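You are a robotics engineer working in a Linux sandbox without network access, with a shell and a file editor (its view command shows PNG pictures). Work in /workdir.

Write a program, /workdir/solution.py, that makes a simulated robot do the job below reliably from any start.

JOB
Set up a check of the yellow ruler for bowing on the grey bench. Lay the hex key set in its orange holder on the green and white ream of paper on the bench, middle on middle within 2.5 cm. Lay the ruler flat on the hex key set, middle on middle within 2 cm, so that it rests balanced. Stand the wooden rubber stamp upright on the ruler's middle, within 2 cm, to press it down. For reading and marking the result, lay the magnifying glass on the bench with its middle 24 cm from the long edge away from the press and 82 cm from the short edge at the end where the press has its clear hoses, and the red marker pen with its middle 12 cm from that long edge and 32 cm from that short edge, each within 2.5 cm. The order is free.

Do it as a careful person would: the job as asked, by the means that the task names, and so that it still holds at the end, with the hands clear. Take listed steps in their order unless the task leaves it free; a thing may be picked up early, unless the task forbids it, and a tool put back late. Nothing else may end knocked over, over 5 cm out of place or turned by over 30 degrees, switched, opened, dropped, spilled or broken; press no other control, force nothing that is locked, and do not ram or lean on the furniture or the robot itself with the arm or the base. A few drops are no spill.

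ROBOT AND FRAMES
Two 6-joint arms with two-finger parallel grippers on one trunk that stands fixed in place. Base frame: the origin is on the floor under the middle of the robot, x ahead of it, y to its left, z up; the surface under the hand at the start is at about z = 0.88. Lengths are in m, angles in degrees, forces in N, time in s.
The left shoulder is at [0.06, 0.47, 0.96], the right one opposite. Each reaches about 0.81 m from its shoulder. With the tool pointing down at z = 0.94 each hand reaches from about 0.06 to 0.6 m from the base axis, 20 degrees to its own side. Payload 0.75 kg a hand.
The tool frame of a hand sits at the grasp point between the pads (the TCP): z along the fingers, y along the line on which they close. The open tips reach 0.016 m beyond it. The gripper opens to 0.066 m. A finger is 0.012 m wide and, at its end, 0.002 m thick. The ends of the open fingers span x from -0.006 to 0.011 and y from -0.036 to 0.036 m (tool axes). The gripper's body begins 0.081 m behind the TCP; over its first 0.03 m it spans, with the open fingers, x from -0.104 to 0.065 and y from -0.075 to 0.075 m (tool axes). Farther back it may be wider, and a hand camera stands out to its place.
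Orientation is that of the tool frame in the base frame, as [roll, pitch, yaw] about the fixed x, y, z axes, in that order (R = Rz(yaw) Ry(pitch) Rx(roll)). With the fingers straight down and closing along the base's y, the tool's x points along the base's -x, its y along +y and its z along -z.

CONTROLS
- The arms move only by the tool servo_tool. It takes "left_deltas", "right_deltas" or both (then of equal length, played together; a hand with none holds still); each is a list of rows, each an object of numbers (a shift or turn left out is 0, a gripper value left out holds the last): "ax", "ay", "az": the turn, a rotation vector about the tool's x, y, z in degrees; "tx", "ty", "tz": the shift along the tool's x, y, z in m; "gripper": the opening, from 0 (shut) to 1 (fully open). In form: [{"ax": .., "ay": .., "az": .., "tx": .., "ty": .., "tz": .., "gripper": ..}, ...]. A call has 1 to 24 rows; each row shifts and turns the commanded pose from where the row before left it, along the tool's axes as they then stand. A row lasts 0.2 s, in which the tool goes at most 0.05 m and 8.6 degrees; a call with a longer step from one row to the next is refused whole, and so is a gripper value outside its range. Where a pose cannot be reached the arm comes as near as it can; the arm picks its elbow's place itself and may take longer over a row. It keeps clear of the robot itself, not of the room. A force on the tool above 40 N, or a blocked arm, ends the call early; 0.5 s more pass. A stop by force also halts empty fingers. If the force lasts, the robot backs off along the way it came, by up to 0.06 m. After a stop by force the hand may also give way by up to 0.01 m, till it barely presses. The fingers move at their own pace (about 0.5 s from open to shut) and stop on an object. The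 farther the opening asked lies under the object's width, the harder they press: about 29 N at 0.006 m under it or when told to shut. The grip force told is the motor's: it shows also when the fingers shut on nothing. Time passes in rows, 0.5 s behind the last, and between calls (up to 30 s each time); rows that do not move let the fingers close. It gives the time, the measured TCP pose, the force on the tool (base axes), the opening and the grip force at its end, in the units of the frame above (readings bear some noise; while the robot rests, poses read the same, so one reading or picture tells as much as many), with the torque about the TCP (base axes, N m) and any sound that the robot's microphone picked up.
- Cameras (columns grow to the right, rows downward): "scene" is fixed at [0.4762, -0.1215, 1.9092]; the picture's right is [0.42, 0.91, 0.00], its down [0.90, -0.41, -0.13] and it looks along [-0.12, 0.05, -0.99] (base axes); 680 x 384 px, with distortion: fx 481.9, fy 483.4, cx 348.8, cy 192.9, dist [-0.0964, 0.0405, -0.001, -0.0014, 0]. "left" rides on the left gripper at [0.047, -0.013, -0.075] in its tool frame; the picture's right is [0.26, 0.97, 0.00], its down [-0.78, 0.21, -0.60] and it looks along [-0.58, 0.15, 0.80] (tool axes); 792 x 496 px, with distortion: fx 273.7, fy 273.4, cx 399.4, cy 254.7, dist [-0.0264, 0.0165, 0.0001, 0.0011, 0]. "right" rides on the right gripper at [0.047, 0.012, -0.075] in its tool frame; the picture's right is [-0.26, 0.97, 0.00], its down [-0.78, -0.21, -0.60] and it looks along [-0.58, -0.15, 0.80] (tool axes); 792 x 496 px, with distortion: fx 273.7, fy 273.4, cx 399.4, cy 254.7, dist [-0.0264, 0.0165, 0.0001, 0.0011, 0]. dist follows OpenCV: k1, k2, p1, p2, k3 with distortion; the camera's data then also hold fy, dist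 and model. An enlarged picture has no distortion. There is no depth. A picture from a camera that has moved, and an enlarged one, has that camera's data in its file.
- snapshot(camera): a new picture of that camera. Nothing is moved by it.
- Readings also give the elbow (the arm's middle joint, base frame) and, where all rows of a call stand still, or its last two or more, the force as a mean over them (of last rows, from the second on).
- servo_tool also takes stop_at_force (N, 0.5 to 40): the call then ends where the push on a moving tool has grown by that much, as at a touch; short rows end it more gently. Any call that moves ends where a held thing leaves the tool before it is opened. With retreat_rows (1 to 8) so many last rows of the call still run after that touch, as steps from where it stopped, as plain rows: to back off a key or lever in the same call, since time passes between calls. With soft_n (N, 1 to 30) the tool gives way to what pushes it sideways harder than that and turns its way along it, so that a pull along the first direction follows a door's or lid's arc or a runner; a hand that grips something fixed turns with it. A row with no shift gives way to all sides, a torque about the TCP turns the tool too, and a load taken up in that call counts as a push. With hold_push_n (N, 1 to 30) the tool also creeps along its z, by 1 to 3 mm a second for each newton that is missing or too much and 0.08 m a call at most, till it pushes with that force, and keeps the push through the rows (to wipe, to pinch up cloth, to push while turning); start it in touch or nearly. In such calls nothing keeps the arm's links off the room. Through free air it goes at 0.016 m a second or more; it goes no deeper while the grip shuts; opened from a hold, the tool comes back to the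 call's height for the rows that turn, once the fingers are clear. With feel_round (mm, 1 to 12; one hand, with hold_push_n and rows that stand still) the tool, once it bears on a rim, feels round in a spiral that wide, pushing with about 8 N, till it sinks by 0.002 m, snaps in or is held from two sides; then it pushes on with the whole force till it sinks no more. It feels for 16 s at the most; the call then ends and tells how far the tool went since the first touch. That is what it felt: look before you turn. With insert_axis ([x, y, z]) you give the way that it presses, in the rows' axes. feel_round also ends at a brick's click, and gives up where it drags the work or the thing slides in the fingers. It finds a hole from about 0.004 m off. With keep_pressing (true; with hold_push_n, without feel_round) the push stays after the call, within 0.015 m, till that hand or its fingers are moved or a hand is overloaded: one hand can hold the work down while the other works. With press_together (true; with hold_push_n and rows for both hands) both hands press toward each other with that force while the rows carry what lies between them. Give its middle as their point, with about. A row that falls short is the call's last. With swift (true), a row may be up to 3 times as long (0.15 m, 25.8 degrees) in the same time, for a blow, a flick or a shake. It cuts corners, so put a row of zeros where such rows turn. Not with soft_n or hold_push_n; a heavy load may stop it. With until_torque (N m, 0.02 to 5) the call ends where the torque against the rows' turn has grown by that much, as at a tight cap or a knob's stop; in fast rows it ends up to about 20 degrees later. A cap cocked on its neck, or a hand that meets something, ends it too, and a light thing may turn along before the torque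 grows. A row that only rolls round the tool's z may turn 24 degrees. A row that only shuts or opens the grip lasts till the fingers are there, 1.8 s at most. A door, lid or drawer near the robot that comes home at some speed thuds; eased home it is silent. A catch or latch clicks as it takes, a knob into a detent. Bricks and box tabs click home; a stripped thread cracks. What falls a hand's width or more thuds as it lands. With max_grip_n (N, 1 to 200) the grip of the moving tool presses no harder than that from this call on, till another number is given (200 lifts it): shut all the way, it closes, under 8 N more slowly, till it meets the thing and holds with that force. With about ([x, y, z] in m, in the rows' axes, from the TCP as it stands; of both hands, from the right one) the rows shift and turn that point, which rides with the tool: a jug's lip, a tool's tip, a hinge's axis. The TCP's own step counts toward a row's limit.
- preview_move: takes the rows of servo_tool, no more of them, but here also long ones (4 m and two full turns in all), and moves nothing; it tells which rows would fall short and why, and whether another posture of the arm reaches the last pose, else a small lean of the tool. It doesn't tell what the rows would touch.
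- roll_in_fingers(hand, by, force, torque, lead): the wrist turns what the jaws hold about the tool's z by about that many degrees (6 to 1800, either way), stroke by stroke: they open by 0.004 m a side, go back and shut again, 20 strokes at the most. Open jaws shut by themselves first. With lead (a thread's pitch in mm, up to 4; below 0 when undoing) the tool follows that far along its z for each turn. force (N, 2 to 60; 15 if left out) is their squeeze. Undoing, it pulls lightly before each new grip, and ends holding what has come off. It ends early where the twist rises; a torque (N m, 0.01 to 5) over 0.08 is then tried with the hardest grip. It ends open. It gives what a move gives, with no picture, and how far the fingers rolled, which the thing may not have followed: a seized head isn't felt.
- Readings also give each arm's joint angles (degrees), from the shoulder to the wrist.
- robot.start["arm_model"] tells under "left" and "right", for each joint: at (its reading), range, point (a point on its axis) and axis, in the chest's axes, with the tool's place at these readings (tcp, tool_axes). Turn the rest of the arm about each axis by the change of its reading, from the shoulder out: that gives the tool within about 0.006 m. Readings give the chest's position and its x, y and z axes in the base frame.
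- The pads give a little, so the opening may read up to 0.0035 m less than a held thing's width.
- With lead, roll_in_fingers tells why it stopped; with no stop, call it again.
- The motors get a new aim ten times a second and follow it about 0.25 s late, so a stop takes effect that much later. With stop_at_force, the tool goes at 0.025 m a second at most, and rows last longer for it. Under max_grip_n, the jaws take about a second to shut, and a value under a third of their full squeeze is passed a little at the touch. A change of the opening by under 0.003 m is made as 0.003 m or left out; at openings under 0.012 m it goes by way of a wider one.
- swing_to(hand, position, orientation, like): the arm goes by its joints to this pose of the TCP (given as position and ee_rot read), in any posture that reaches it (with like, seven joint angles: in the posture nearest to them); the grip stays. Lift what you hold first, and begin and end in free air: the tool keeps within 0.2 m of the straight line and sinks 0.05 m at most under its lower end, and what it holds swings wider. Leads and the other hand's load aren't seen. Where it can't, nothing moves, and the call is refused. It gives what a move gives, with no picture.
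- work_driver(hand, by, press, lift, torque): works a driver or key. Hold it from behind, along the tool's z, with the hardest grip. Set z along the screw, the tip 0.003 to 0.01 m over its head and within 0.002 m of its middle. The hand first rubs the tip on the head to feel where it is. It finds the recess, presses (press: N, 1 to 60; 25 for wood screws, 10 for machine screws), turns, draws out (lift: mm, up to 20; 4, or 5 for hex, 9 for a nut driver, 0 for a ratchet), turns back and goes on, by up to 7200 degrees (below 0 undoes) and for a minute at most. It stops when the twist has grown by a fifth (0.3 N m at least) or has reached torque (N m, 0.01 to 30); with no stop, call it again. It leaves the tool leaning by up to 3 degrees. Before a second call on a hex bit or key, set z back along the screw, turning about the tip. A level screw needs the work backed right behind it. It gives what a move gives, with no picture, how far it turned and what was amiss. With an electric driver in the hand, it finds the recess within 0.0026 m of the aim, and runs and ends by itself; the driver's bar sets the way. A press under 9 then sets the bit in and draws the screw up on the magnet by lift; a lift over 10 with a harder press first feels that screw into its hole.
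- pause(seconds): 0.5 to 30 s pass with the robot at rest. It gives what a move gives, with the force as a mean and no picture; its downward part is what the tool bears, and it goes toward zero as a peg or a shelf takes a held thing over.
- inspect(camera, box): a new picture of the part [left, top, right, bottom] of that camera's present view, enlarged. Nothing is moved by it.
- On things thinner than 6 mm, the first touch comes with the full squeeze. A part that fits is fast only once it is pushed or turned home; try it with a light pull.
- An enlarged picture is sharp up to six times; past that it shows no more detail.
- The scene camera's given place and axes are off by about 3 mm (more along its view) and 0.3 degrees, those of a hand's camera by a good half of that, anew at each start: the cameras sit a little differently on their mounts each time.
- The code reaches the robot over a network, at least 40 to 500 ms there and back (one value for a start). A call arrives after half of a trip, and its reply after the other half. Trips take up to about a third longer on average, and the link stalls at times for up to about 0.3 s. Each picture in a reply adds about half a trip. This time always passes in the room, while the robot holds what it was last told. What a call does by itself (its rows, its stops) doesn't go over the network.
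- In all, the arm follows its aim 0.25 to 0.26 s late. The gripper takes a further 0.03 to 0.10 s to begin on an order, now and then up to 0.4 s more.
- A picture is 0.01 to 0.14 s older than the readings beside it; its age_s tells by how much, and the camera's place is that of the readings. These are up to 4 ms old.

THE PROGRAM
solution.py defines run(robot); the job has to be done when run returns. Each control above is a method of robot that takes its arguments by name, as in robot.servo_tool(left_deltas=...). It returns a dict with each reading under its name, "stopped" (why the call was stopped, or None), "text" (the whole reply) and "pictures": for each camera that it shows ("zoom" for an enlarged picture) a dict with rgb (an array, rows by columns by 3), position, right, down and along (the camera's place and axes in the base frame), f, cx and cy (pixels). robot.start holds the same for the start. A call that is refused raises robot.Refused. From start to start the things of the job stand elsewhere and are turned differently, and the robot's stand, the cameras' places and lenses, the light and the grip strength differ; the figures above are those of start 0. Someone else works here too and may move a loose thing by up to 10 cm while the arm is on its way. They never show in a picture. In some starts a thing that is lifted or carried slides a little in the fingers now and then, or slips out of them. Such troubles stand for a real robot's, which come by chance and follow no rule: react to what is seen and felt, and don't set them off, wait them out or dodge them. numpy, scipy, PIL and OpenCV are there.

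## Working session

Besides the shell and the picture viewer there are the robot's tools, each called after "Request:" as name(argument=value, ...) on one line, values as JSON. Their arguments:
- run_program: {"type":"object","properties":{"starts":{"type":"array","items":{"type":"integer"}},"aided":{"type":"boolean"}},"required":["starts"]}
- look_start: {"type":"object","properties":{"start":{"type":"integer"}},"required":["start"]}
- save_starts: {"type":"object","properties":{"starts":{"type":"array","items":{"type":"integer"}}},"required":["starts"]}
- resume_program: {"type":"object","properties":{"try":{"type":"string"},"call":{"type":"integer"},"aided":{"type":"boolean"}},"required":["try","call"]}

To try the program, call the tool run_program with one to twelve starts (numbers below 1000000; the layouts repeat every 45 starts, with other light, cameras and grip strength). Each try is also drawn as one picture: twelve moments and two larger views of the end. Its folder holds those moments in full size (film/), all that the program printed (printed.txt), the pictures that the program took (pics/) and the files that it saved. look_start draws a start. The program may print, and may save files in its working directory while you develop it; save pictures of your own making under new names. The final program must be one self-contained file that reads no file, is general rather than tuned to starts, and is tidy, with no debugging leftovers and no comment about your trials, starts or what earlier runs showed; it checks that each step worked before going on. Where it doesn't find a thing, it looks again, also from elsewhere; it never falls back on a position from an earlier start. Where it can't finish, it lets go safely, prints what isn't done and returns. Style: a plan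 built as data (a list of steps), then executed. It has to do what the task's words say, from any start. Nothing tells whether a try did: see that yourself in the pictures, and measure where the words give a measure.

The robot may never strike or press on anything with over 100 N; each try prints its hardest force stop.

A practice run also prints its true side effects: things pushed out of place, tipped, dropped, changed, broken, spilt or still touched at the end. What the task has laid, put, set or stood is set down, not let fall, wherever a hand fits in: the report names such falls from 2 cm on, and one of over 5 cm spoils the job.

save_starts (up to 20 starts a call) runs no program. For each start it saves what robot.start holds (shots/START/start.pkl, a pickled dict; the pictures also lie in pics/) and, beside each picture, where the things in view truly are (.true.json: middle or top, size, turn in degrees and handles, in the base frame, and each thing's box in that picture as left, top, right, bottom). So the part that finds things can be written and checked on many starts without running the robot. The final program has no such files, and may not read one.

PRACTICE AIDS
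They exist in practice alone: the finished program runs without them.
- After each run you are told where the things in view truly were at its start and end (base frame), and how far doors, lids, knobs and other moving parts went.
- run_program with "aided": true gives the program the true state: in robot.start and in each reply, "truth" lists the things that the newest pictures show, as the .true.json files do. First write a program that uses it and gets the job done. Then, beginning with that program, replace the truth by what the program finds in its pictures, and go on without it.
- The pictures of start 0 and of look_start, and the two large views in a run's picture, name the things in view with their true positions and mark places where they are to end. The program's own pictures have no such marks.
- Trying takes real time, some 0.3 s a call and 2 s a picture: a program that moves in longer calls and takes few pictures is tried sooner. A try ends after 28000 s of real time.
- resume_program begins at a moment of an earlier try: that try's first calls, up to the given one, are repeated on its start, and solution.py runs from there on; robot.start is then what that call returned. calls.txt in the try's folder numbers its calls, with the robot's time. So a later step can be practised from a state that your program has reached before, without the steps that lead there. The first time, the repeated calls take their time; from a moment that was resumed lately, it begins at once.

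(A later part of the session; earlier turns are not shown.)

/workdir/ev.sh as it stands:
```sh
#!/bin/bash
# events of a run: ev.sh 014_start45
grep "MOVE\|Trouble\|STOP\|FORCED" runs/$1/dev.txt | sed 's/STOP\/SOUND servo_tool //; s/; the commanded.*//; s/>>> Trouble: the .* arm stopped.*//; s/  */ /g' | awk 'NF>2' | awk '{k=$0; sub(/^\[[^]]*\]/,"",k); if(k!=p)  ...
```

Request:
run_program(starts=[255,256,257,258,259,270,271,272,273,274,275,276])

```text
start 255: the program ran to its end; ended at 365 s after 290 calls; force stops 0; side effects: none; picture: runs/044_start255/film.png
truly, at the start (base frame, m): hex key set middle [0.503, 0.217, 0.894], turned -180.0 degrees; ream of paper middle [0.52, -0.01, 0.906], turned 180.0 degrees; ruler middle [0.367, -0.174, 0.881], turned -180.0 degrees; rubber stamp middle [0.6, -0.27, 0.919], turned -180.0 degrees; magnifying glass middle [0.42, -0.444, 0.889], turned -180.0 degrees; layout bench top [0.62, -0.33, 0.88], turned -180.0 degrees; marker pen middle [0.391, 0.369, 0.889], turned -180.0 degrees
truly, at the end (base frame, m): hex key set middle [0.521, -0.01, 0.946], turned 130.0 degrees; ream of paper middle [0.52, -0.01, 0.906], turned 180.0 degrees; ruler middle [0.52, -0.009, 0.962], turned -139.0 degrees; rubber stamp middle [0.521, -0.007, 1.002], turned -140.0 degrees; magnifying glass middle [0.506, -0.349, 0.889], turned 90.0 degrees; layout bench top [0.62, -0.33, 0.88], turned -180.0 degrees; marker pen middle [0.391, 0.149, 0.889], turned -180.0 degrees
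truly, parts that move: air blast knob turns from -120 (shut) to 120 (open) degrees: 0 at the start, 0 to 0 on the way, 0 at the end; head stop knob turns from 0 (shut) to 270 (open) degrees: 0 at the start, 0 to 0 on the way, 0 at the end
All is done.

start 256: the program ran to its end; ended at 386 s after 325 calls; force stops 0; side effects: none; picture: runs/044_start256/film.png
truly, at the start (base frame, m): hex key set middle [0.46, 0.195, 0.894], turned 180.0 degrees; ream of paper middle [0.443, 0.023, 0.906], turned -167.0 degrees; ruler middle [0.409, -0.198, 0.881], turned 180.0 degrees; rubber stamp middle [0.364, -0.272, 0.919], turned 180.0 degrees; magnifying glass middle [0.343, -0.548, 0.889], turned 180.0 degrees; layout bench top [0.62, -0.33, 0.88], turned 180.0 degrees; marker pen middle [0.444, 0.33, 0.889], turned 180.0 degrees; finished work tray middle [0.665, -0.495, 0.895], turned -90.0 degrees; gold flower proof card middle [0.665, -0.495, 0.884], its own corners [[0.56, -0.347, 0.884], [0.56, -0.644, 0.884], [0.77, -0.644, 0.884], [0.77, -0.347, 0.884]], 100% lying open
truly, at the end (base frame, m): hex key set middle [0.444, 0.021, 0.946], turned 132.0 degrees; ream of paper middle [0.443, 0.023, 0.906], turned -167.0 degrees; ruler middle [0.443, 0.022, 0.962], turned -128.0 degrees; rubber stamp middle [0.443, 0.024, 1.002], turned -138.0 degrees; magnifying glass middle [0.507, -0.354, 0.889], turned 93.0 degrees; layout bench top [0.62, -0.33, 0.88], turned 180.0 degrees; marker pen middle [0.397, 0.151, 0.889], turned -167.0 degrees
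Trouble: the marker pen is not where it was.
All is done.

start 257: the program ran to its end; ended at 370 s after 333 calls; force stops 0; side effects: none; picture: runs/044_start257/film.png
truly, at the start (base frame, m): hex key set middle [0.398, 0.178, 0.894], turned -180.0 degrees; ream of paper middle [0.454, -0.037, 0.906], turned -3.0 degrees; ruler middle [0.314, -0.186, 0.881], turned -180.0 degrees; rubber stamp middle [0.455, -0.294, 0.919], turned -180.0 degrees; magnifying glass middle [0.379, -0.467, 0.889], turned -180.0 degrees; layout bench top [0.57, -0.33, 0.88], turned -180.0 degrees; marker pen middle [0.334, 0.27, 0.889], turned -180.0 degrees; blank blue card middle [0.62, 0.195, 0.88], its own corners [[0.52, 0.347, 0.88], [0.51, 0.05, 0.88], [0.72, 0.043, 0.88], [0.73, 0.34, 0.88]], 100% lying open; finished work tray middle [0.615, -0.495, 0.895], turned -90.0 degrees; gold flower proof card middle [0.615, -0.495, 0.884], its own corners [[0.51, -0.347, 0.884], [0.51, -0.644, 0.884], [0.72, -0.644, 0.884], [0.72, -0.347, 0.884]], 100% lying open
truly, at the end (base frame, m): hex key set middle [0.454, -0.038, 0.946], turned 127.0 degrees; ream of paper middle [0.454, -0.037, 0.906], turned -3.0 degrees; ruler middle [0.453, -0.038, 0.962], turned -134.0 degrees; rubber stamp middle [0.454, -0.038, 1.002], turned -143.0 degrees; magnifying glass middle [0.458, -0.348, 0.889], turned 87.0 degrees; layout bench top [0.57, -0.33, 0.88], turned -180.0 degrees; marker pen middle [0.339, 0.151, 0.889], turned 127.0 degrees
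truly, parts that move: air blast knob turns from -120 (shut) to 120 (open) degrees: 0 at the start, 0 to 0 on the way, 0 at the end
Trouble: the right arm stopped in row 6 (right hand): the held thing left the tool; the co
All is done.

start 258: the program ran to its end; ended at 577 s after 369 calls; force stops 0; side effects: none; picture: runs/044_start258/film.png
truly, at the start (base frame, m): hex key set middle [0.436, 0.251, 0.894], turned -180.0 degrees; ream of paper middle [0.52, 0.04, 0.906], turned 180.0 degrees; ruler middle [0.475, -0.101, 0.881], turned -180.0 degrees; rubber stamp middle [0.619, -0.251, 0.919], turned -180.0 degrees; magnifying glass middle [0.428, -0.455, 0.889], turned -180.0 degrees; layout bench top [0.62, -0.28, 0.88], turned -180.0 degrees; marker pen middle [0.483, 0.454, 0.889], turned -180.0 degrees; finished work tray middle [0.665, -0.445, 0.895], turned -90.0 degrees; gold flower proof card middle [0.665, -0.445, 0.884], its own corners [[0.56, -0.297, 0.884], [0.56, -0.594, 0.884], [0.77, -0.594, 0.884], [0.77, -0.297, 0.884]], 100% lying open
truly, at the end (base frame, m): hex key set middle [0.521, 0.04, 0.946], turned 140.0 degrees; ream of paper middle [0.52, 0.04, 0.906], turned 180.0 degrees; ruler middle [0.521, 0.041, 0.962], turned -129.0 degrees; rubber stamp middle [0.52, 0.04, 1.002], turned -110.0 degrees; magnifying glass middle [0.501, -0.302, 0.889], turned -140.0 degrees; layout bench top [0.62, -0.28, 0.88], turned -180.0 degrees; marker pen middle [0.393, 0.199, 0.889], turned 160.0 degrees
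truly, parts that move: air blast knob turns from -120 (shut) to 120 (open) degrees: 0 at the start, 0 to 0 on the way, 0 at the end; spray bottle trigger turns from 0 (shut) to 20 (open) degrees: -0 at the start, -0 to -0 on the way, -0 at the end; head stop knob turns from 0 (shut) to 270 (open) degrees: 0 at the start, 0 to 0 on the way, 0 at the end; start button slides from 0 (shut) to 4 (open) mm: -0 at the start, -0 to -0 on the way, -0 at the end; main switch turns from 0 (shut) to 90 (open) degrees: 90 at the start, 90 to 90 on the way, 90 at the end
All is done.

start 259: the program ran to its end; ended at 320 s after 273 calls; force stops 0; side effects: none; picture: runs/044_start259/film.png
truly, at the start (base frame, m): hex key set middle [0.433, 0.143, 0.894], turned 180.0 degrees; ream of paper middle [0.467, -0.106, 0.906], turned -4.0 degrees; ruler middle [0.371, -0.284, 0.881], turned 180.0 degrees; rubber stamp middle [0.394, -0.401, 0.919], turned 180.0 degrees; magnifying glass middle [0.346, -0.54, 0.889], turned 180.0 degrees; layout bench top [0.57, -0.38, 0.88], turned 180.0 degrees; marker pen middle [0.393, 0.28, 0.889], turned 180.0 degrees; blank blue card middle [0.62, 0.145, 0.88], its own corners [[0.52, 0.297, 0.88], [0.51, 0.0, 0.88], [0.72, -0.007, 0.88], [0.73, 0.289, 0.88]], 100% lying open
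truly, at the end (base frame, m): hex key set middle [0.465, -0.106, 0.946], turned 125.0 degrees; ream of paper middle [0.467, -0.106, 0.906], turned -4.0 degrees; ruler middle [0.464, -0.107, 0.961], turned -136.0 degrees; rubber stamp middle [0.464, -0.107, 1.002], turned -145.0 degrees; magnifying glass middle [0.455, -0.401, 0.889], turned 86.0 degrees; layout bench top [0.57, -0.38, 0.88], turned 180.0 degrees; marker pen middle [0.342, 0.1, 0.889], turned 126.0 degrees
truly, parts that move: air blast knob turns from -120 (shut) to 120 (open) degrees: 0 at the start, 0 to 0 on the way, 0 at the end
All is done.

start 270: the program ran to its end; ended at 439 s after 395 calls; force stops 0; side effects: none; picture: runs/044_start270/film.png
truly, at the start (base frame, m): hex key set middle [0.459, 0.183, 0.894], turned 180.0 degrees; ream of paper middle [0.52, 0.04, 0.906], turned 180.0 degrees; ruler middle [0.381, -0.101, 0.881], turned 180.0 degrees; rubber stamp middle [0.512, -0.202, 0.919], turned 180.0 degrees; magnifying glass middle [0.383, -0.42, 0.889], turned 180.0 degrees; layout bench top [0.62, -0.28, 0.88], turned 180.0 degrees; marker pen middle [0.46, 0.276, 0.889], turned 180.0 degrees; finished work tray middle [0.665, -0.445, 0.895], turned -90.0 degrees; gold flower proof card middle [0.665, -0.445, 0.884], its own corners [[0.56, -0.297, 0.884], [0.56, -0.594, 0.884], [0.77, -0.594, 0.884], [0.77, -0.297, 0.884]], 100% lying open
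truly, at the end (base frame, m): hex key set middle [0.52, 0.038, 0.946], turned 159.0 degrees; ream of paper middle [0.52, 0.04, 0.906], turned 180.0 degrees; ruler middle [0.519, 0.039, 0.962], turned -130.0 degrees; rubber stamp middle [0.519, 0.038, 1.002], turned -118.0 degrees; magnifying glass middle [0.507, -0.298, 0.889], turned -139.0 degrees; layout bench top [0.62, -0.28, 0.88], turned 180.0 degrees; marker pen middle [0.39, 0.195, 0.889], turned 60.0 degrees
truly, parts that move: air blast knob turns from -120 (shut) to 120 (open) degrees: 0 at the start, 0 to 0 on the way, 0 at the end
Trouble: the right arm stopped in row 8 (right hand): the held thing left the tool; the co
Trouble: the right arm stopped in row 7 (right hand): the held thing left the tool; the co
Trouble: the ruler is not where it was.
All is done.

start 271: the program ran to its end; ended at 419 s after 353 calls; force stops 0; side effects: none; picture: runs/044_start271/film.png
truly, at the start (base frame, m): hex key set middle [0.353, 0.247, 0.894], turned 180.0 degrees; ream of paper middle [0.52, 0.04, 0.906], turned 180.0 degrees; ruler middle [0.373, -0.16, 0.881], turned 180.0 degrees; rubber stamp middle [0.44, -0.241, 0.919], turned 180.0 degrees; magnifying glass middle [0.375, -0.386, 0.889], turned 180.0 degrees; layout bench top [0.62, -0.28, 0.88], turned 180.0 degrees; marker pen middle [0.465, 0.388, 0.889], turned 180.0 degrees
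truly, at the end (base frame, m): hex key set middle [0.519, 0.041, 0.946], turned 139.0 degrees; ream of paper middle [0.52, 0.04, 0.906], turned 180.0 degrees; ruler middle [0.521, 0.041, 0.962], turned -130.0 degrees; rubber stamp middle [0.521, 0.041, 1.002], turned 79.0 degrees; magnifying glass middle [0.507, -0.302, 0.889], turned 91.0 degrees; layout bench top [0.62, -0.28, 0.88], turned 180.0 degrees; marker pen middle [0.392, 0.197, 0.889], turned -180.0 degrees
truly, parts that move: air blast knob turns from -120 (shut) to 120 (open) degrees: 0 at the start, 0 to 0 on the way, 0 at the end
Trouble: the hex key set is not where it was.
Trouble: the right arm stopped in row 7 (right hand): the held thing left the tool; the co
All is done.

start 272: the program ran to its end; ended at 442 s after 295 calls; force stops 0; side effects: none; picture: runs/044_start272/film.png
truly, at the start (base frame, m): hex key set middle [0.441, 0.22, 0.894], turned 180.0 degrees; ream of paper middle [0.505, -0.04, 0.906], turned 171.0 degrees; ruler middle [0.366, -0.258, 0.881], turned 180.0 degrees; rubber stamp middle [0.532, -0.205, 0.919], turned 180.0 degrees; magnifying glass middle [0.367, -0.45, 0.889], turned 180.0 degrees; layout bench top [0.62, -0.33, 0.88], turned 180.0 degrees; marker pen middle [0.447, 0.316, 0.889], turned 180.0 degrees
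truly, at the end (base frame, m): hex key set middle [0.503, -0.038, 0.946], turned 131.0 degrees; ream of paper middle [0.505, -0.04, 0.906], turned 171.0 degrees; ruler middle [0.504, -0.037, 0.962], turned -138.0 degrees; rubber stamp middle [0.504, -0.036, 1.002], turned -159.0 degrees; magnifying glass middle [0.506, -0.347, 0.889], turned -108.0 degrees; layout bench top [0.62, -0.33, 0.88], turned 180.0 degrees; marker pen middle [0.392, 0.149, 0.889], turned 142.0 degrees
truly, parts that move: air blast knob turns from -120 (shut) to 120 (open) degrees: 0 at the start, 0 to 0 on the way, 0 at the end
Trouble: the ruler is not where it was.
All is done.

start 273: the program ran to its end; ended at 432 s after 302 calls; force stops 0; side effects: none; picture: runs/044_start273/film.png
truly, at the start (base frame, m): hex key set middle [0.492, 0.14, 0.894], turned 180.0 degrees; ream of paper middle [0.52, -0.06, 0.906], turned 180.0 degrees; ruler middle [0.39, -0.206, 0.881], turned 180.0 degrees; rubber stamp middle [0.381, -0.28, 0.919], turned 180.0 degrees; magnifying glass middle [0.436, -0.487, 0.889], turned 180.0 degrees; layout bench top [0.62, -0.38, 0.88], turned 180.0 degrees; marker pen middle [0.391, 0.341, 0.889], turned 180.0 degrees; finished work tray middle [0.665, -0.545, 0.895], turned -90.0 degrees; gold flower proof card middle [0.665, -0.545, 0.884], its own corners [[0.56, -0.397, 0.884], [0.56, -0.694, 0.884], [0.77, -0.694, 0.884], [0.77, -0.397, 0.884]], 100% lying open
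truly, at the end (base frame, m): hex key set middle [0.52, -0.062, 0.946], turned 130.0 degrees; ream of paper middle [0.52, -0.06, 0.906], turned 180.0 degrees; ruler middle [0.522, -0.064, 0.962], turned -100.0 degrees; rubber stamp middle [0.524, -0.061, 1.002], turned -130.0 degrees; magnifying glass middle [0.509, -0.401, 0.889], turned -110.0 degrees; layout bench top [0.62, -0.38, 0.88], turned 180.0 degrees; marker pen middle [0.39, 0.097, 0.889], turned -180.0 degrees
truly, parts that move: air blast knob turns from -120 (shut) to 120 (open) degrees: 0 at the start, 0 to 0 on the way, 0 at the end
All is done.

start 274: the program ran to its end; ended at 360 s after 288 calls; force stops 0; side effects: none; picture: runs/044_start274/film.png
truly, at the start (base frame, m): hex key set middle [0.311, 0.083, 0.894], turned 180.0 degrees; ream of paper middle [0.47, -0.06, 0.906], turned 180.0 degrees; ruler middle [0.328, -0.204, 0.881], turned 180.0 degrees; rubber stamp middle [0.394, -0.253, 0.919], turned 180.0 degrees; magnifying glass middle [0.32, -0.472, 0.889], turned 180.0 degrees; layout bench top [0.57, -0.38, 0.88], turned 180.0 degrees; marker pen middle [0.397, 0.269, 0.889], turned 180.0 degrees; finished work tray middle [0.615, -0.545, 0.895], turned -90.0 degrees; blank blue card middle [0.62, 0.145, 0.88], its own corners [[0.52, 0.297, 0.88], [0.51, 0.0, 0.88], [0.72, -0.007, 0.88], [0.73, 0.289, 0.88]], 100% lying open; gold flower proof card middle [0.615, -0.545, 0.884], its own corners [[0.51, -0.397, 0.884], [0.51, -0.694, 0.884], [0.72, -0.694, 0.884], [0.72, -0.397, 0.884]], 100% lying open
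truly, at the end (base frame, m): hex key set middle [0.469, -0.059, 0.946], turned 130.0 degrees; ream of paper middle [0.47, -0.06, 0.906], turned 180.0 degrees; ruler middle [0.469, -0.06, 0.962], turned -131.0 degrees; rubber stamp middle [0.47, -0.059, 1.002], turned -150.0 degrees; magnifying glass middle [0.456, -0.402, 0.889], turned 90.0 degrees; layout bench top [0.57, -0.38, 0.88], turned 180.0 degrees; marker pen middle [0.341, 0.097, 0.889], turned -180.0 degrees
truly, parts that move: air blast knob turns from -120 (shut) to 120 (open) degrees: 0 at the start, 0 to 0 on the way, 0 at the end
All is done.

start 275: the program ran to its end; ended at 370 s after 330 calls; force stops 0; side effects: none; picture: runs/044_start275/film.png
truly, at the start (base frame, m): hex key set middle [0.303, 0.177, 0.894], turned 180.0 degrees; ream of paper middle [0.505, -0.049, 0.906], turned -180.0 degrees; ruler middle [0.318, -0.2, 0.881], turned 180.0 degrees; rubber stamp middle [0.478, -0.246, 0.919], turned 180.0 degrees; magnifying glass middle [0.377, -0.42, 0.889], turned 180.0 degrees; layout bench top [0.57, -0.38, 0.88], turned 180.0 degrees; marker pen middle [0.34, 0.323, 0.889], turned 180.0 degrees; blank blue card middle [0.62, 0.145, 0.88], its own corners [[0.52, 0.297, 0.88], [0.51, 0.0, 0.88], [0.72, -0.007, 0.88], [0.73, 0.289, 0.88]], 100% lying open
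truly, at the end (base frame, m): hex key set middle [0.506, -0.051, 0.946], turned -49.0 degrees; ream of paper middle [0.505, -0.049, 0.906], turned -180.0 degrees; ruler middle [0.504, -0.052, 0.962], turned -140.0 degrees; rubber stamp middle [0.503, -0.052, 1.002], turned -150.0 degrees; magnifying glass middle [0.459, -0.401, 0.889], turned -110.0 degrees; layout bench top [0.57, -0.38, 0.88], turned 180.0 degrees; marker pen middle [0.34, 0.099, 0.889], turned -159.0 degrees
truly, parts that move: air blast knob turns from -120 (shut) to 120 (open) degrees: 0 at the start, 0 to 0 on the way, 0 at the end
Trouble: the ruler is not where it was.
All is done.

start 276: the program ran to its end; ended at 428 s after 296 calls; force stops 0; side effects: none; picture: runs/044_start276/film.png
truly, at the start (base frame, m): hex key set middle [0.455, 0.26, 0.894], turned 180.0 degrees; ream of paper middle [0.47, 0.04, 0.906], turned 180.0 degrees; ruler middle [0.337, -0.15, 0.881], turned 180.0 degrees; rubber stamp middle [0.537, -0.17, 0.919], turned 180.0 degrees; magnifying glass middle [0.388, -0.296, 0.889], turned 180.0 degrees; layout bench top [0.57, -0.28, 0.88], turned 180.0 degrees; marker pen middle [0.338, 0.316, 0.889], turned 180.0 degrees
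truly, at the end (base frame, m): hex key set middle [0.47, 0.04, 0.946], turned 130.0 degrees; ream of paper middle [0.47, 0.04, 0.906], turned 180.0 degrees; ruler middle [0.47, 0.041, 0.962], turned -132.0 degrees; rubber stamp middle [0.472, 0.042, 1.002], turned -140.0 degrees; magnifying glass middle [0.453, -0.295, 0.889], turned -120.0 degrees; layout bench top [0.57, -0.28, 0.88], turned 180.0 degrees; marker pen middle [0.344, 0.2, 0.889], turned 170.0 degrees
truly, parts that move: air blast knob turns from -120 (shut) to 120 (open) degrees: 0 at the start, 0 to 0 on the way, 0 at the end; spray bottle trigger turns from 0 (shut) to 20 (open) degrees: -0 at the start, -0 to -0 on the way, -0 at the end
All is done.
```

Request:
run_program(starts=[277,278,279,280,281,282,283,284,285,286,287,288])

```text
start 277: the program ran to its end; ended at 630 s after 445 calls; force stops 0; side effects: none; picture: runs/045_start277/film.png
truly, at the start (base frame, m): hex key set middle [0.444, 0.134, 0.894], turned -180.0 degrees; ream of paper middle [0.455, -0.03, 0.906], turned 178.0 degrees; ruler middle [0.329, -0.175, 0.881], turned -180.0 degrees; rubber stamp middle [0.468, -0.241, 0.919], turned -180.0 degrees; magnifying glass middle [0.367, -0.484, 0.889], turned -180.0 degrees; layout bench top [0.57, -0.33, 0.88], turned -180.0 degrees; marker pen middle [0.42, 0.29, 0.889], turned -180.0 degrees; finished work tray middle [0.615, -0.495, 0.895], turned -90.0 degrees; gold flower proof card middle [0.615, -0.495, 0.884], its own corners [[0.51, -0.347, 0.884], [0.51, -0.644, 0.884], [0.72, -0.644, 0.884], [0.72, -0.347, 0.884]], 100% lying open; red foil roll middle [0.81, -0.33, 0.942], turned -80.0 degrees; silver foil roll middle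 [0.82, -0.42, 0.942], turned -100.0 degrees
truly, at the end (base frame, m): hex key set middle [0.454, -0.031, 0.946], turned 129.0 degrees; ream of paper middle [0.455, -0.03, 0.906], turned 178.0 degrees; ruler middle [0.457, -0.028, 0.962], turned -92.0 degrees; rubber stamp middle [0.453, -0.029, 1.002], turned -152.0 degrees; magnifying glass middle [0.457, -0.348, 0.889], turned -111.0 degrees; layout bench top [0.57, -0.33, 0.88], turned -180.0 degrees; marker pen middle [0.344, 0.152, 0.889], turned 139.0 degrees
truly, parts that move: air blast knob turns from -120 (shut) to 120 (open) degrees: 0 at the start, 0 to 0 on the way, 0 at the end; spray bottle trigger turns from 0 (shut) to 20 (open) degrees: -0 at the start, -0 to -0 on the way, -0 at the end
Trouble: the right arm stopped in row 8 (right hand): the held thing left the tool; the co
All is done.

start 278: the program ran to its end; ended at 389 s after 287 calls; force stops 0; side effects: none; picture: runs/045_start278/film.png
truly, at the start (base frame, m): hex key set middle [0.419, 0.21, 0.894], turned 180.0 degrees; ream of paper middle [0.52, 0.04, 0.906], turned 180.0 degrees; ruler middle [0.387, -0.153, 0.881], turned 180.0 degrees; rubber stamp middle [0.488, -0.241, 0.919], turned 180.0 degrees; magnifying glass middle [0.337, -0.441, 0.889], turned 180.0 degrees; layout bench top [0.62, -0.28, 0.88], turned 180.0 degrees; marker pen middle [0.404, 0.425, 0.889], turned 180.0 degrees
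truly, at the end (base frame, m): hex key set middle [0.521, 0.04, 0.946], turned 140.0 degrees; ream of paper middle [0.52, 0.04, 0.906], turned 180.0 degrees; ruler middle [0.52, 0.04, 0.962], turned -129.0 degrees; rubber stamp middle [0.521, 0.043, 1.002], turned -100.0 degrees; magnifying glass middle [0.508, -0.297, 0.889], turned -110.0 degrees; layout bench top [0.62, -0.28, 0.88], turned 180.0 degrees; marker pen middle [0.395, 0.198, 0.889], turned 160.0 degrees
truly, parts that move: air blast knob turns from -120 (shut) to 120 (open) degrees: 0 at the start, 0 to 0 on the way, 0 at the end
All is done.

start 279: the program ran to its end; ended at 518 s after 351 calls; force stops 0; side effects: none; picture: runs/045_start279/film.png
truly, at the start (base frame, m): hex key set middle [0.48, 0.141, 0.894], turned 180.0 degrees; ream of paper middle [0.52, -0.01, 0.906], turned 180.0 degrees; ruler middle [0.461, -0.218, 0.881], turned 180.0 degrees; rubber stamp middle [0.351, -0.376, 0.919], turned 180.0 degrees; magnifying glass middle [0.427, -0.458, 0.889], turned 180.0 degrees; layout bench top [0.62, -0.33, 0.88], turned 180.0 degrees; marker pen middle [0.442, 0.204, 0.889], turned 180.0 degrees
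truly, at the end (base frame, m): hex key set middle [0.52, -0.01, 0.946], turned 147.0 degrees; ream of paper middle [0.52, -0.01, 0.906], turned 180.0 degrees; ruler middle [0.521, -0.01, 0.962], turned -161.0 degrees; rubber stamp middle [0.522, -0.008, 1.002], turned -140.0 degrees; magnifying glass middle [0.506, -0.354, 0.889], turned 90.0 degrees; layout bench top [0.62, -0.33, 0.88], turned 180.0 degrees; marker pen middle [0.385, 0.152, 0.889], turned -139.0 degrees
truly, parts that move: air blast knob turns from -120 (shut) to 120 (open) degrees: 0 at the start, 0 to 0 on the way, 0 at the end
Trouble: the right arm stopped in row 1 (right hand): the held thing left the tool; the co
All is done.

start 280: the program ran to its end; ended at 671 s after 432 calls; force stops 0; side effects: none; picture: runs/045_start280/film.png
truly, at the start (base frame, m): hex key set middle [0.398, 0.314, 0.894], turned 180.0 degrees; ream of paper middle [0.422, 0.11, 0.906], turned -176.0 degrees; ruler middle [0.401, -0.05, 0.881], turned 180.0 degrees; rubber stamp middle [0.434, -0.279, 0.919], turned 180.0 degrees; magnifying glass middle [0.423, -0.411, 0.889], turned 180.0 degrees; layout bench top [0.62, -0.18, 0.88], turned 180.0 degrees; marker pen middle [0.379, 0.494, 0.889], turned 180.0 degrees
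truly, at the end (base frame, m): hex key set middle [0.422, 0.108, 0.946], turned 164.0 degrees; ream of paper middle [0.422, 0.11, 0.906], turned -176.0 degrees; ruler middle [0.422, 0.108, 0.962], turned -126.0 degrees; rubber stamp middle [0.421, 0.107, 1.002], turned 82.0 degrees; magnifying glass middle [0.507, -0.197, 0.889], turned 85.0 degrees; layout bench top [0.62, -0.18, 0.88], turned 180.0 degrees; marker pen middle [0.394, 0.302, 0.889], turned -165.0 degrees
truly, parts that move: main switch turns from 0 (shut) to 90 (open) degrees: 90 at the start, 90 to 90 on the way, 90 at the end
Trouble: the left arm stopped in row 12 (left hand): the held thing left the tool; the com
Trouble: the right arm stopped in row 7 (right hand): the held thing left the tool; the co
All is done.

start 281: the program ran to its end; ended at 420 s after 321 calls; force stops 0; side effects: none; picture: runs/045_start281/film.png
truly, at the start (base frame, m): hex key set middle [0.425, 0.136, 0.894], turned 180.0 degrees; ream of paper middle [0.425, -0.027, 0.906], turned -171.0 degrees; ruler middle [0.351, -0.206, 0.881], turned 180.0 degrees; rubber stamp middle [0.317, -0.259, 0.919], turned 180.0 degrees; magnifying glass middle [0.333, -0.511, 0.889], turned 180.0 degrees; layout bench top [0.57, -0.33, 0.88], turned 180.0 degrees; marker pen middle [0.351, 0.225, 0.889], turned 180.0 degrees; finished work tray middle [0.615, -0.495, 0.895], turned -90.0 degrees; gold flower proof card middle [0.615, -0.495, 0.884], its own corners [[0.51, -0.347, 0.884], [0.51, -0.644, 0.884], [0.72, -0.644, 0.884], [0.72, -0.347, 0.884]], 100% lying open; spray bottle trigger middle [0.82, 0.441, 1.105], turned to -0.0 degrees (shut 0.0, open 20.0); blank blue card middle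 [0.62, 0.195, 0.88], its own corners [[0.52, 0.347, 0.88], [0.51, 0.05, 0.88], [0.72, 0.043, 0.88], [0.73, 0.339, 0.88]], 100% lying open
truly, at the end (base frame, m): hex key set middle [0.426, -0.029, 0.946], turned 129.0 degrees; ream of paper middle [0.425, -0.027, 0.906], turned -171.0 degrees; ruler middle [0.424, -0.029, 0.962], turned 49.0 degrees; rubber stamp middle [0.425, -0.029, 1.002], turned -140.0 degrees; magnifying glass middle [0.46, -0.345, 0.889], turned -111.0 degrees; layout bench top [0.57, -0.33, 0.88], turned 180.0 degrees; marker pen middle [0.342, 0.152, 0.889], turned 129.0 degrees
truly, parts that move: spray bottle trigger turns from 0 (shut) to 20 (open) degrees: -0 at the start, -0 to -0 on the way, -0 at the end; air blast knob turns from -120 (shut) to 120 (open) degrees: 0 at the start, 0 to 0 on the way, 0 at the end
All is done.

start 282: the program ran to its end; ended at 321 s after 272 calls; force stops 0; side effects: none; picture: runs/045_start282/film.png
truly, at the start (base frame, m): hex key set middle [0.417, 0.187, 0.894], turned -180.0 degrees; ream of paper middle [0.553, -0.032, 0.906], turned 114.0 degrees; ruler middle [0.314, -0.196, 0.881], turned -180.0 degrees; rubber stamp middle [0.437, -0.283, 0.919], turned -180.0 degrees; magnifying glass middle [0.378, -0.395, 0.889], turned -180.0 degrees; layout bench top [0.57, -0.33, 0.88], turned -180.0 degrees; marker pen middle [0.388, 0.229, 0.889], turned -180.0 degrees; finished work tray middle [0.615, -0.495, 0.895], turned -90.0 degrees; gold flower proof card middle [0.615, -0.495, 0.884], its own corners [[0.51, -0.347, 0.884], [0.51, -0.644, 0.884], [0.72, -0.644, 0.884], [0.72, -0.347, 0.884]], 100% lying open; blank blue card middle [0.62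, 0.195, 0.88], its own corners [[0.52, 0.347, 0.88], [0.51, 0.05, 0.88], [0.72, 0.043, 0.88], [0.73, 0.34, 0.88]], 100% lying open; red foil roll middle [0.81, -0.33, 0.942], turned -80.0 degrees; index card middle [0.79, -0.15, 0.881], turned -90.0 degrees
truly, at the end (base frame, m): hex key set middle [0.551, -0.028, 0.946], turned 134.0 degrees; ream of paper middle [0.553, -0.032, 0.906], turned 114.0 degrees; ruler middle [0.549, -0.028, 0.962], turned -137.0 degrees; rubber stamp middle [0.549, -0.027, 1.002], turned -116.0 degrees; magnifying glass middle [0.454, -0.346, 0.889], turned -106.0 degrees; layout bench top [0.57, -0.33, 0.88], turned -180.0 degrees; marker pen middle [0.339, 0.152, 0.889], turned 134.0 degrees
truly, parts that move: air blast knob turns from -120 (shut) to 120 (open) degrees: 0 at the start, 0 to 0 on the way, 0 at the end
All is done.

start 283: the program ran to its end; ended at 526 s after 390 calls; force stops 0; side effects: none; picture: runs/045_start283/film.png
truly, at the start (base frame, m): hex key set middle [0.277, 0.213, 0.894], turned -180.0 degrees; ream of paper middle [0.592, 0.097, 0.906], turned -178.0 degrees; ruler middle [0.321, -0.124, 0.881], turned -180.0 degrees; rubber stamp middle [0.364, -0.195, 0.919], turned -180.0 degrees; magnifying glass middle [0.376, -0.388, 0.889], turned -180.0 degrees; layout bench top [0.57, -0.23, 0.88], turned -180.0 degrees; marker pen middle [0.388, 0.388, 0.889], turned -180.0 degrees; finished work tray middle [0.615, -0.395, 0.895], turned -90.0 degrees; gold flower proof card middle [0.615, -0.395, 0.884], its own corners [[0.51, -0.247, 0.884], [0.51, -0.544, 0.884], [0.72, -0.544, 0.884], [0.72, -0.247, 0.884]], 100% lying open; blank blue card middle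 [0.62, 0.295, 0.88], its own corners [[0.52, 0.447, 0.88], [0.51, 0.15, 0.88], [0.72, 0.143, 0.88], [0.73, 0.44, 0.88]], 100% lying open
truly, at the end (base frame, m): hex key set middle [0.593, 0.096, 0.946], turned -9.0 degrees; ream of paper middle [0.592, 0.097, 0.906], turned -178.0 degrees; ruler middle [0.594, 0.099, 0.962], turned -68.0 degrees; rubber stamp middle [0.596, 0.097, 1.002], turned -108.0 degrees; magnifying glass middle [0.455, -0.252, 0.889], turned -138.0 degrees; layout bench top [0.57, -0.23, 0.88], turned -180.0 degrees; marker pen middle [0.341, 0.247, 0.889], turned 142.0 degrees
truly, parts that move: air blast knob turns from -120 (shut) to 120 (open) degrees: 0 at the start, 0 to 0 on the way, 0 at the end; sheet gap knob turns from 0 (shut) to 180 (open) degrees: 0 at the start, 0 to 0 on the way, 0 at the end
All is done.

start 284: the program ran to its end; ended at 428 s after 318 calls; force stops 0; side effects: none; picture: runs/045_start284/film.png
truly, at the start (base frame, m): hex key set middle [0.448, 0.179, 0.894], turned 180.0 degrees; ream of paper middle [0.537, -0.03, 0.906], turned -91.0 degrees; ruler middle [0.366, -0.204, 0.881], turned 180.0 degrees; rubber stamp middle [0.622, -0.28, 0.919], turned 180.0 degrees; magnifying glass middle [0.373, -0.454, 0.889], turned 180.0 degrees; layout bench top [0.62, -0.33, 0.88], turned 180.0 degrees; marker pen middle [0.404, 0.29, 0.889], turned 180.0 degrees; blank blue card middle [0.67, 0.195, 0.88], its own corners [[0.57, 0.347, 0.88], [0.56, 0.05, 0.88], [0.77, 0.043, 0.88], [0.78, 0.339, 0.88]], 100% lying open
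truly, at the end (base frame, m): hex key set middle [0.54, -0.032, 0.946], turned 138.0 degrees; ream of paper middle [0.537, -0.03, 0.906], turned -91.0 degrees; ruler middle [0.539, -0.032, 0.962], turned -141.0 degrees; rubber stamp middle [0.542, -0.031, 1.002], turned -142.0 degrees; magnifying glass middle [0.506, -0.346, 0.889], turned -111.0 degrees; layout bench top [0.62, -0.33, 0.88], turned 180.0 degrees; marker pen middle [0.39, 0.149, 0.889], turned 179.0 degrees
truly, parts that move: air blast knob turns from -120 (shut) to 120 (open) degrees: 0 at the start, 0 to 0 on the way, 0 at the end; main switch turns from 0 (shut) to 90 (open) degrees: 90 at the start, 90 to 90 on the way, 90 at the end
Trouble: the hex key set is not where it was.
All is done.

start 285: the program ran to its end; ended at 386 s after 284 calls; force stops 0; side effects: none; picture: runs/045_start285/film.png
truly, at the start (base frame, m): hex key set middle [0.309, 0.235, 0.894], turned 180.0 degrees; ream of paper middle [0.47, -0.01, 0.906], turned 180.0 degrees; ruler middle [0.41, -0.171, 0.881], turned 180.0 degrees; rubber stamp middle [0.356, -0.278, 0.919], turned 180.0 degrees; magnifying glass middle [0.341, -0.395, 0.889], turned 180.0 degrees; layout bench top [0.57, -0.33, 0.88], turned 180.0 degrees; marker pen middle [0.424, 0.287, 0.889], turned 180.0 degrees; blank blue card middle [0.62, 0.195, 0.88], its own corners [[0.52, 0.347, 0.88], [0.51, 0.05, 0.88], [0.72, 0.043, 0.88], [0.73, 0.339, 0.88]], 100% lying open
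truly, at the end (base frame, m): hex key set middle [0.47, -0.011, 0.946], turned 130.0 degrees; ream of paper middle [0.47, -0.01, 0.906], turned 180.0 degrees; ruler middle [0.47, -0.01, 0.962], turned -133.0 degrees; rubber stamp middle [0.47, -0.01, 1.002], turned -140.0 degrees; magnifying glass middle [0.455, -0.352, 0.889], turned -110.0 degrees; layout bench top [0.57, -0.33, 0.88], turned 180.0 degrees; marker pen middle [0.344, 0.148, 0.889], turned -180.0 degrees
truly, parts that move: air blast knob turns from -120 (shut) to 120 (open) degrees: 0 at the start, 0 to 0 on the way, 0 at the end
All is done.

start 286: the program ran to its end; ended at 439 s after 301 calls; force stops 0; side effects: none; picture: runs/045_start286/film.png
truly, at the start (base frame, m): hex key set middle [0.387, 0.099, 0.894], turned -180.0 degrees; ream of paper middle [0.397, -0.051, 0.906], turned -177.0 degrees; ruler middle [0.4, -0.241, 0.881], turned -180.0 degrees; rubber stamp middle [0.529, -0.3, 0.919], turned -180.0 degrees; magnifying glass middle [0.331, -0.437, 0.889], turned -180.0 degrees; layout bench top [0.57, -0.38, 0.88], turned -180.0 degrees; marker pen middle [0.427, 0.355, 0.889], turned -180.0 degrees; finished work tray middle [0.615, -0.545, 0.895], turned -90.0 degrees; gold flower proof card middle [0.615, -0.545, 0.884], its own corners [[0.51, -0.397, 0.884], [0.51, -0.694, 0.884], [0.72, -0.694, 0.884], [0.72, -0.397, 0.884]], 100% lying open; blank blue card middle [0.62, 0.145, 0.88], its own corners [[0.52, 0.297, 0.88], [0.51, 0.0, 0.88], [0.72, -0.007, 0.88], [0.73, 0.29, 0.88]], 100% lying open; red foil roll middle [0.81, -0.38, 0.942], turned -80.0 degrees
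truly, at the end (base frame, m): hex key set middle [0.396, -0.051, 0.946], turned 123.0 degrees; ream of paper middle [0.397, -0.051, 0.906], turned -177.0 degrees; ruler middle [0.397, -0.049, 0.962], turned -127.0 degrees; rubber stamp middle [0.398, -0.051, 1.002], turned -127.0 degrees; magnifying glass middle [0.457, -0.397, 0.889], turned -107.0 degrees; layout bench top [0.57, -0.38, 0.88], turned -180.0 degrees; marker pen middle [0.343, 0.1, 0.889], turned 163.0 degrees
All is done.

start 287: the program ran to its end; ended at 485 s after 312 calls; force stops 0; side effects: none; picture: runs/045_start287/film.png
truly, at the start (base frame, m): hex key set middle [0.311, 0.158, 0.894], turned 180.0 degrees; ream of paper middle [0.592, -0.003, 0.906], turned 73.0 degrees; ruler middle [0.318, -0.288, 0.881], turned 180.0 degrees; rubber stamp middle [0.454, -0.244, 0.919], turned 180.0 degrees; magnifying glass middle [0.354, -0.392, 0.889], turned 180.0 degrees; layout bench top [0.57, -0.33, 0.88], turned 180.0 degrees; marker pen middle [0.362, 0.367, 0.889], turned 180.0 degrees; blank blue card middle [0.62, 0.195, 0.88], its own corners [[0.52, 0.347, 0.88], [0.51, 0.05, 0.88], [0.72, 0.043, 0.88], [0.73, 0.339, 0.88]], 100% lying open
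truly, at the end (base frame, m): hex key set middle [0.592, -0.003, 0.946], turned -37.0 degrees; ream of paper middle [0.592, -0.003, 0.906], turned 73.0 degrees; ruler middle [0.594, -0.001, 0.962], turned -137.0 degrees; rubber stamp middle [0.593, -0.001, 1.002], turned -118.0 degrees; magnifying glass middle [0.454, -0.358, 0.889], turned -107.0 degrees; layout bench top [0.57, -0.33, 0.88], turned 180.0 degrees; marker pen middle [0.339, 0.148, 0.889], turned 133.0 degrees
truly, parts that move: air blast knob turns from -120 (shut) to 120 (open) degrees: 0 at the start, 0 to 0 on the way, 0 at the end; sheet gap knob turns from 0 (shut) to 180 (open) degrees: 0 at the start, 0 to 0 on the way, 0 at the end
All is done.

start 288: the program ran to its end; ended at 497 s after 388 calls; force stops 3, the hardest at 46 N; side effects: none; picture: runs/045_start288/film.png
truly, at the start (base frame, m): hex key set middle [0.377, 0.3, 0.894], turned 180.0 degrees; ream of paper middle [0.525, 0.055, 0.906], turned -3.0 degrees; ruler middle [0.379, -0.089, 0.881], turned 180.0 degrees; rubber stamp middle [0.327, -0.197, 0.919], turned 180.0 degrees; magnifying glass middle [0.327, -0.446, 0.889], turned 180.0 degrees; layout bench top [0.57, -0.28, 0.88], turned 180.0 degrees; marker pen middle [0.309, 0.367, 0.889], turned 180.0 degrees; blank blue card middle [0.62, 0.245, 0.88], its own corners [[0.52, 0.397, 0.88], [0.51, 0.1, 0.88], [0.72, 0.093, 0.88], [0.73, 0.389, 0.88]], 100% lying open
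truly, at the end (base frame, m): hex key set middle [0.525, 0.055, 0.946], turned 136.0 degrees; ream of paper middle [0.525, 0.055, 0.906], turned -3.0 degrees; ruler middle [0.528, 0.058, 0.962], turned -133.0 degrees; rubber stamp middle [0.532, 0.057, 1.002], turned -133.0 degrees; magnifying glass middle [0.453, -0.302, 0.889], turned -113.0 degrees; layout bench top [0.57, -0.28, 0.88], turned 180.0 degrees; marker pen middle [0.341, 0.197, 0.889], turned 67.0 degrees
truly, parts that move: air blast knob turns from -120 (shut) to 120 (open) degrees: 0 at the start, 0 to 0 on the way, 0 at the end
Trouble: the left arm stopped in row 2 (left hand): the force on the tool passed its limit
Trouble: the left arm stopped in row 2 (left hand): the force on the tool passed its limit
All is done.
```

```bash
cd /workdir && ls && cat build.py && wc -l src/*.py && ./ev.sh 045_start288 | tail -60
```

```text
body.py
build.py
cal.pkl
cal1.py
cal2.py
col.py
d.py
dev_hooks.py
ed.py
ev.sh
fr.py
kin.py
lib.py
meas.py
mk_zooms.py
mont.py
p0.txt
p1.py
p1.txt
pics
prof.py
runs
shots
sol_dev_keep.py
solution.py
src
src_v1
src_v2
src_v3
src_v4
src_v5
src_v6
src_v7
src_v8
start0
t2.py
t3.py
t4.py
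t5.py
t6.py
t7.py
t_agree.py
t_clut.py
t_edge.py
t_edge2.py
t_edge3.py
t_edge4.py
t_fall.py
t_hex.py
t_lag.py
t_lag2.py
t_mem.py
t_plan.py
t_replay.py
t_scale.py
t_scene.py
t_share.py
t_shift.py
t_slide.py
t_slip.py
t_stamp.py
t_stats.py
t_stops.py
t_sync.py
t_tip.py
t_upd.py
t_x.py
t_z1.py
t_zoom.py
tools_view.py
zooms.pkl
zz.py
import glob,sys
s=''.join(open(f).read()+('\n' if i else '') for i,f in enumerate(sorted(glob.glob('/workdir/src/[a-z]_*.py'))))
import re
s=re.sub(r'\n{2,}(# -{10,} [a-z ]+\n)',r'\n\n\n\1',s).rstrip()+'\n'
if 'dev' in sys.argv:
    d=open('/workdir/dev_hooks.py').read()
    for a in sys.argv:
        if a.startswith('FORCE='): d=d.replace('FORCE={}',a)
        if a.startswith('NOEDGE='): d=d.replace('NOEDGE=0',a)
        if a.startswith('WASH='): d=d.replace('WASH=0',a)
        if a.startswith('MOST_TRIES='): d=d.replace('\nnp.set_print','\n'+a+'\nnp.set_print')
    s+='\n\n'+d
open('/workdir/solution.py','w').write(s); compile(s,'solution.py','exec'); print(len(s.splitlines()),'lines')
   88 src/a_geometry.py
  210 src/b_things.py
  226 src/c_vision.py
  309 src/d_scene.py
  243 src/e_arm.py
  216 src/f_planner.py
  573 src/g_job.py
 1865 total
[11 t3] MOVE hex key set left cost 0.5 lean 30 up 1 roll 0 s -1 to [520.1 53.4 946.5] yaw -43
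[67 t82] MOVE marker pen left cost 0.1 lean 0 up 1 roll 0 s 2 to [332.3 196.3 889.2] yaw -3
[87 t114] stopped in row 2 (left hand): the force on the tool passed its limit at 42 N (the readings are from after the stop)
[97 t122] MOVE marker pen left cost 0.9 lean 0 up 1 roll 0 s -2 to [332.3 196.3 889.2] yaw 177
[117 t158] stopped in row 2 (left hand): the force on the tool passed its limit at 46 N (the readings are from after the stop)
[128 t171] MOVE marker pen left cost 1.0 lean 23 up 1 roll 0 s 0 to [332.3 196.3 889.2] yaw -3
[149 t204] stopped in row 2 (left hand): the force on the tool passed its limit at 46 N (the readings are from after the stop)
[159 t212] MOVE marker pen left cost 1.2 lean -22 up 1 roll 0 s 4 to [332.3 196.3 889.2] yaw -113
[211 t277] MOVE ruler right cost 2.2 lean 38 up 1 roll 0 s -33 to [519.9 54. 962. ] yaw 47
[281 t364] MOVE rubber stamp left cost 1.5 lean 52 up 1 roll 0 s -1 to [ 522.9 56.4 1002.5] yaw 47
[334 t432] MOVE magnifying glass right cost 3.0 lean -7 up 1 roll 0 s 22 to [ 448.7 -303. 889. ] yaw 67
```

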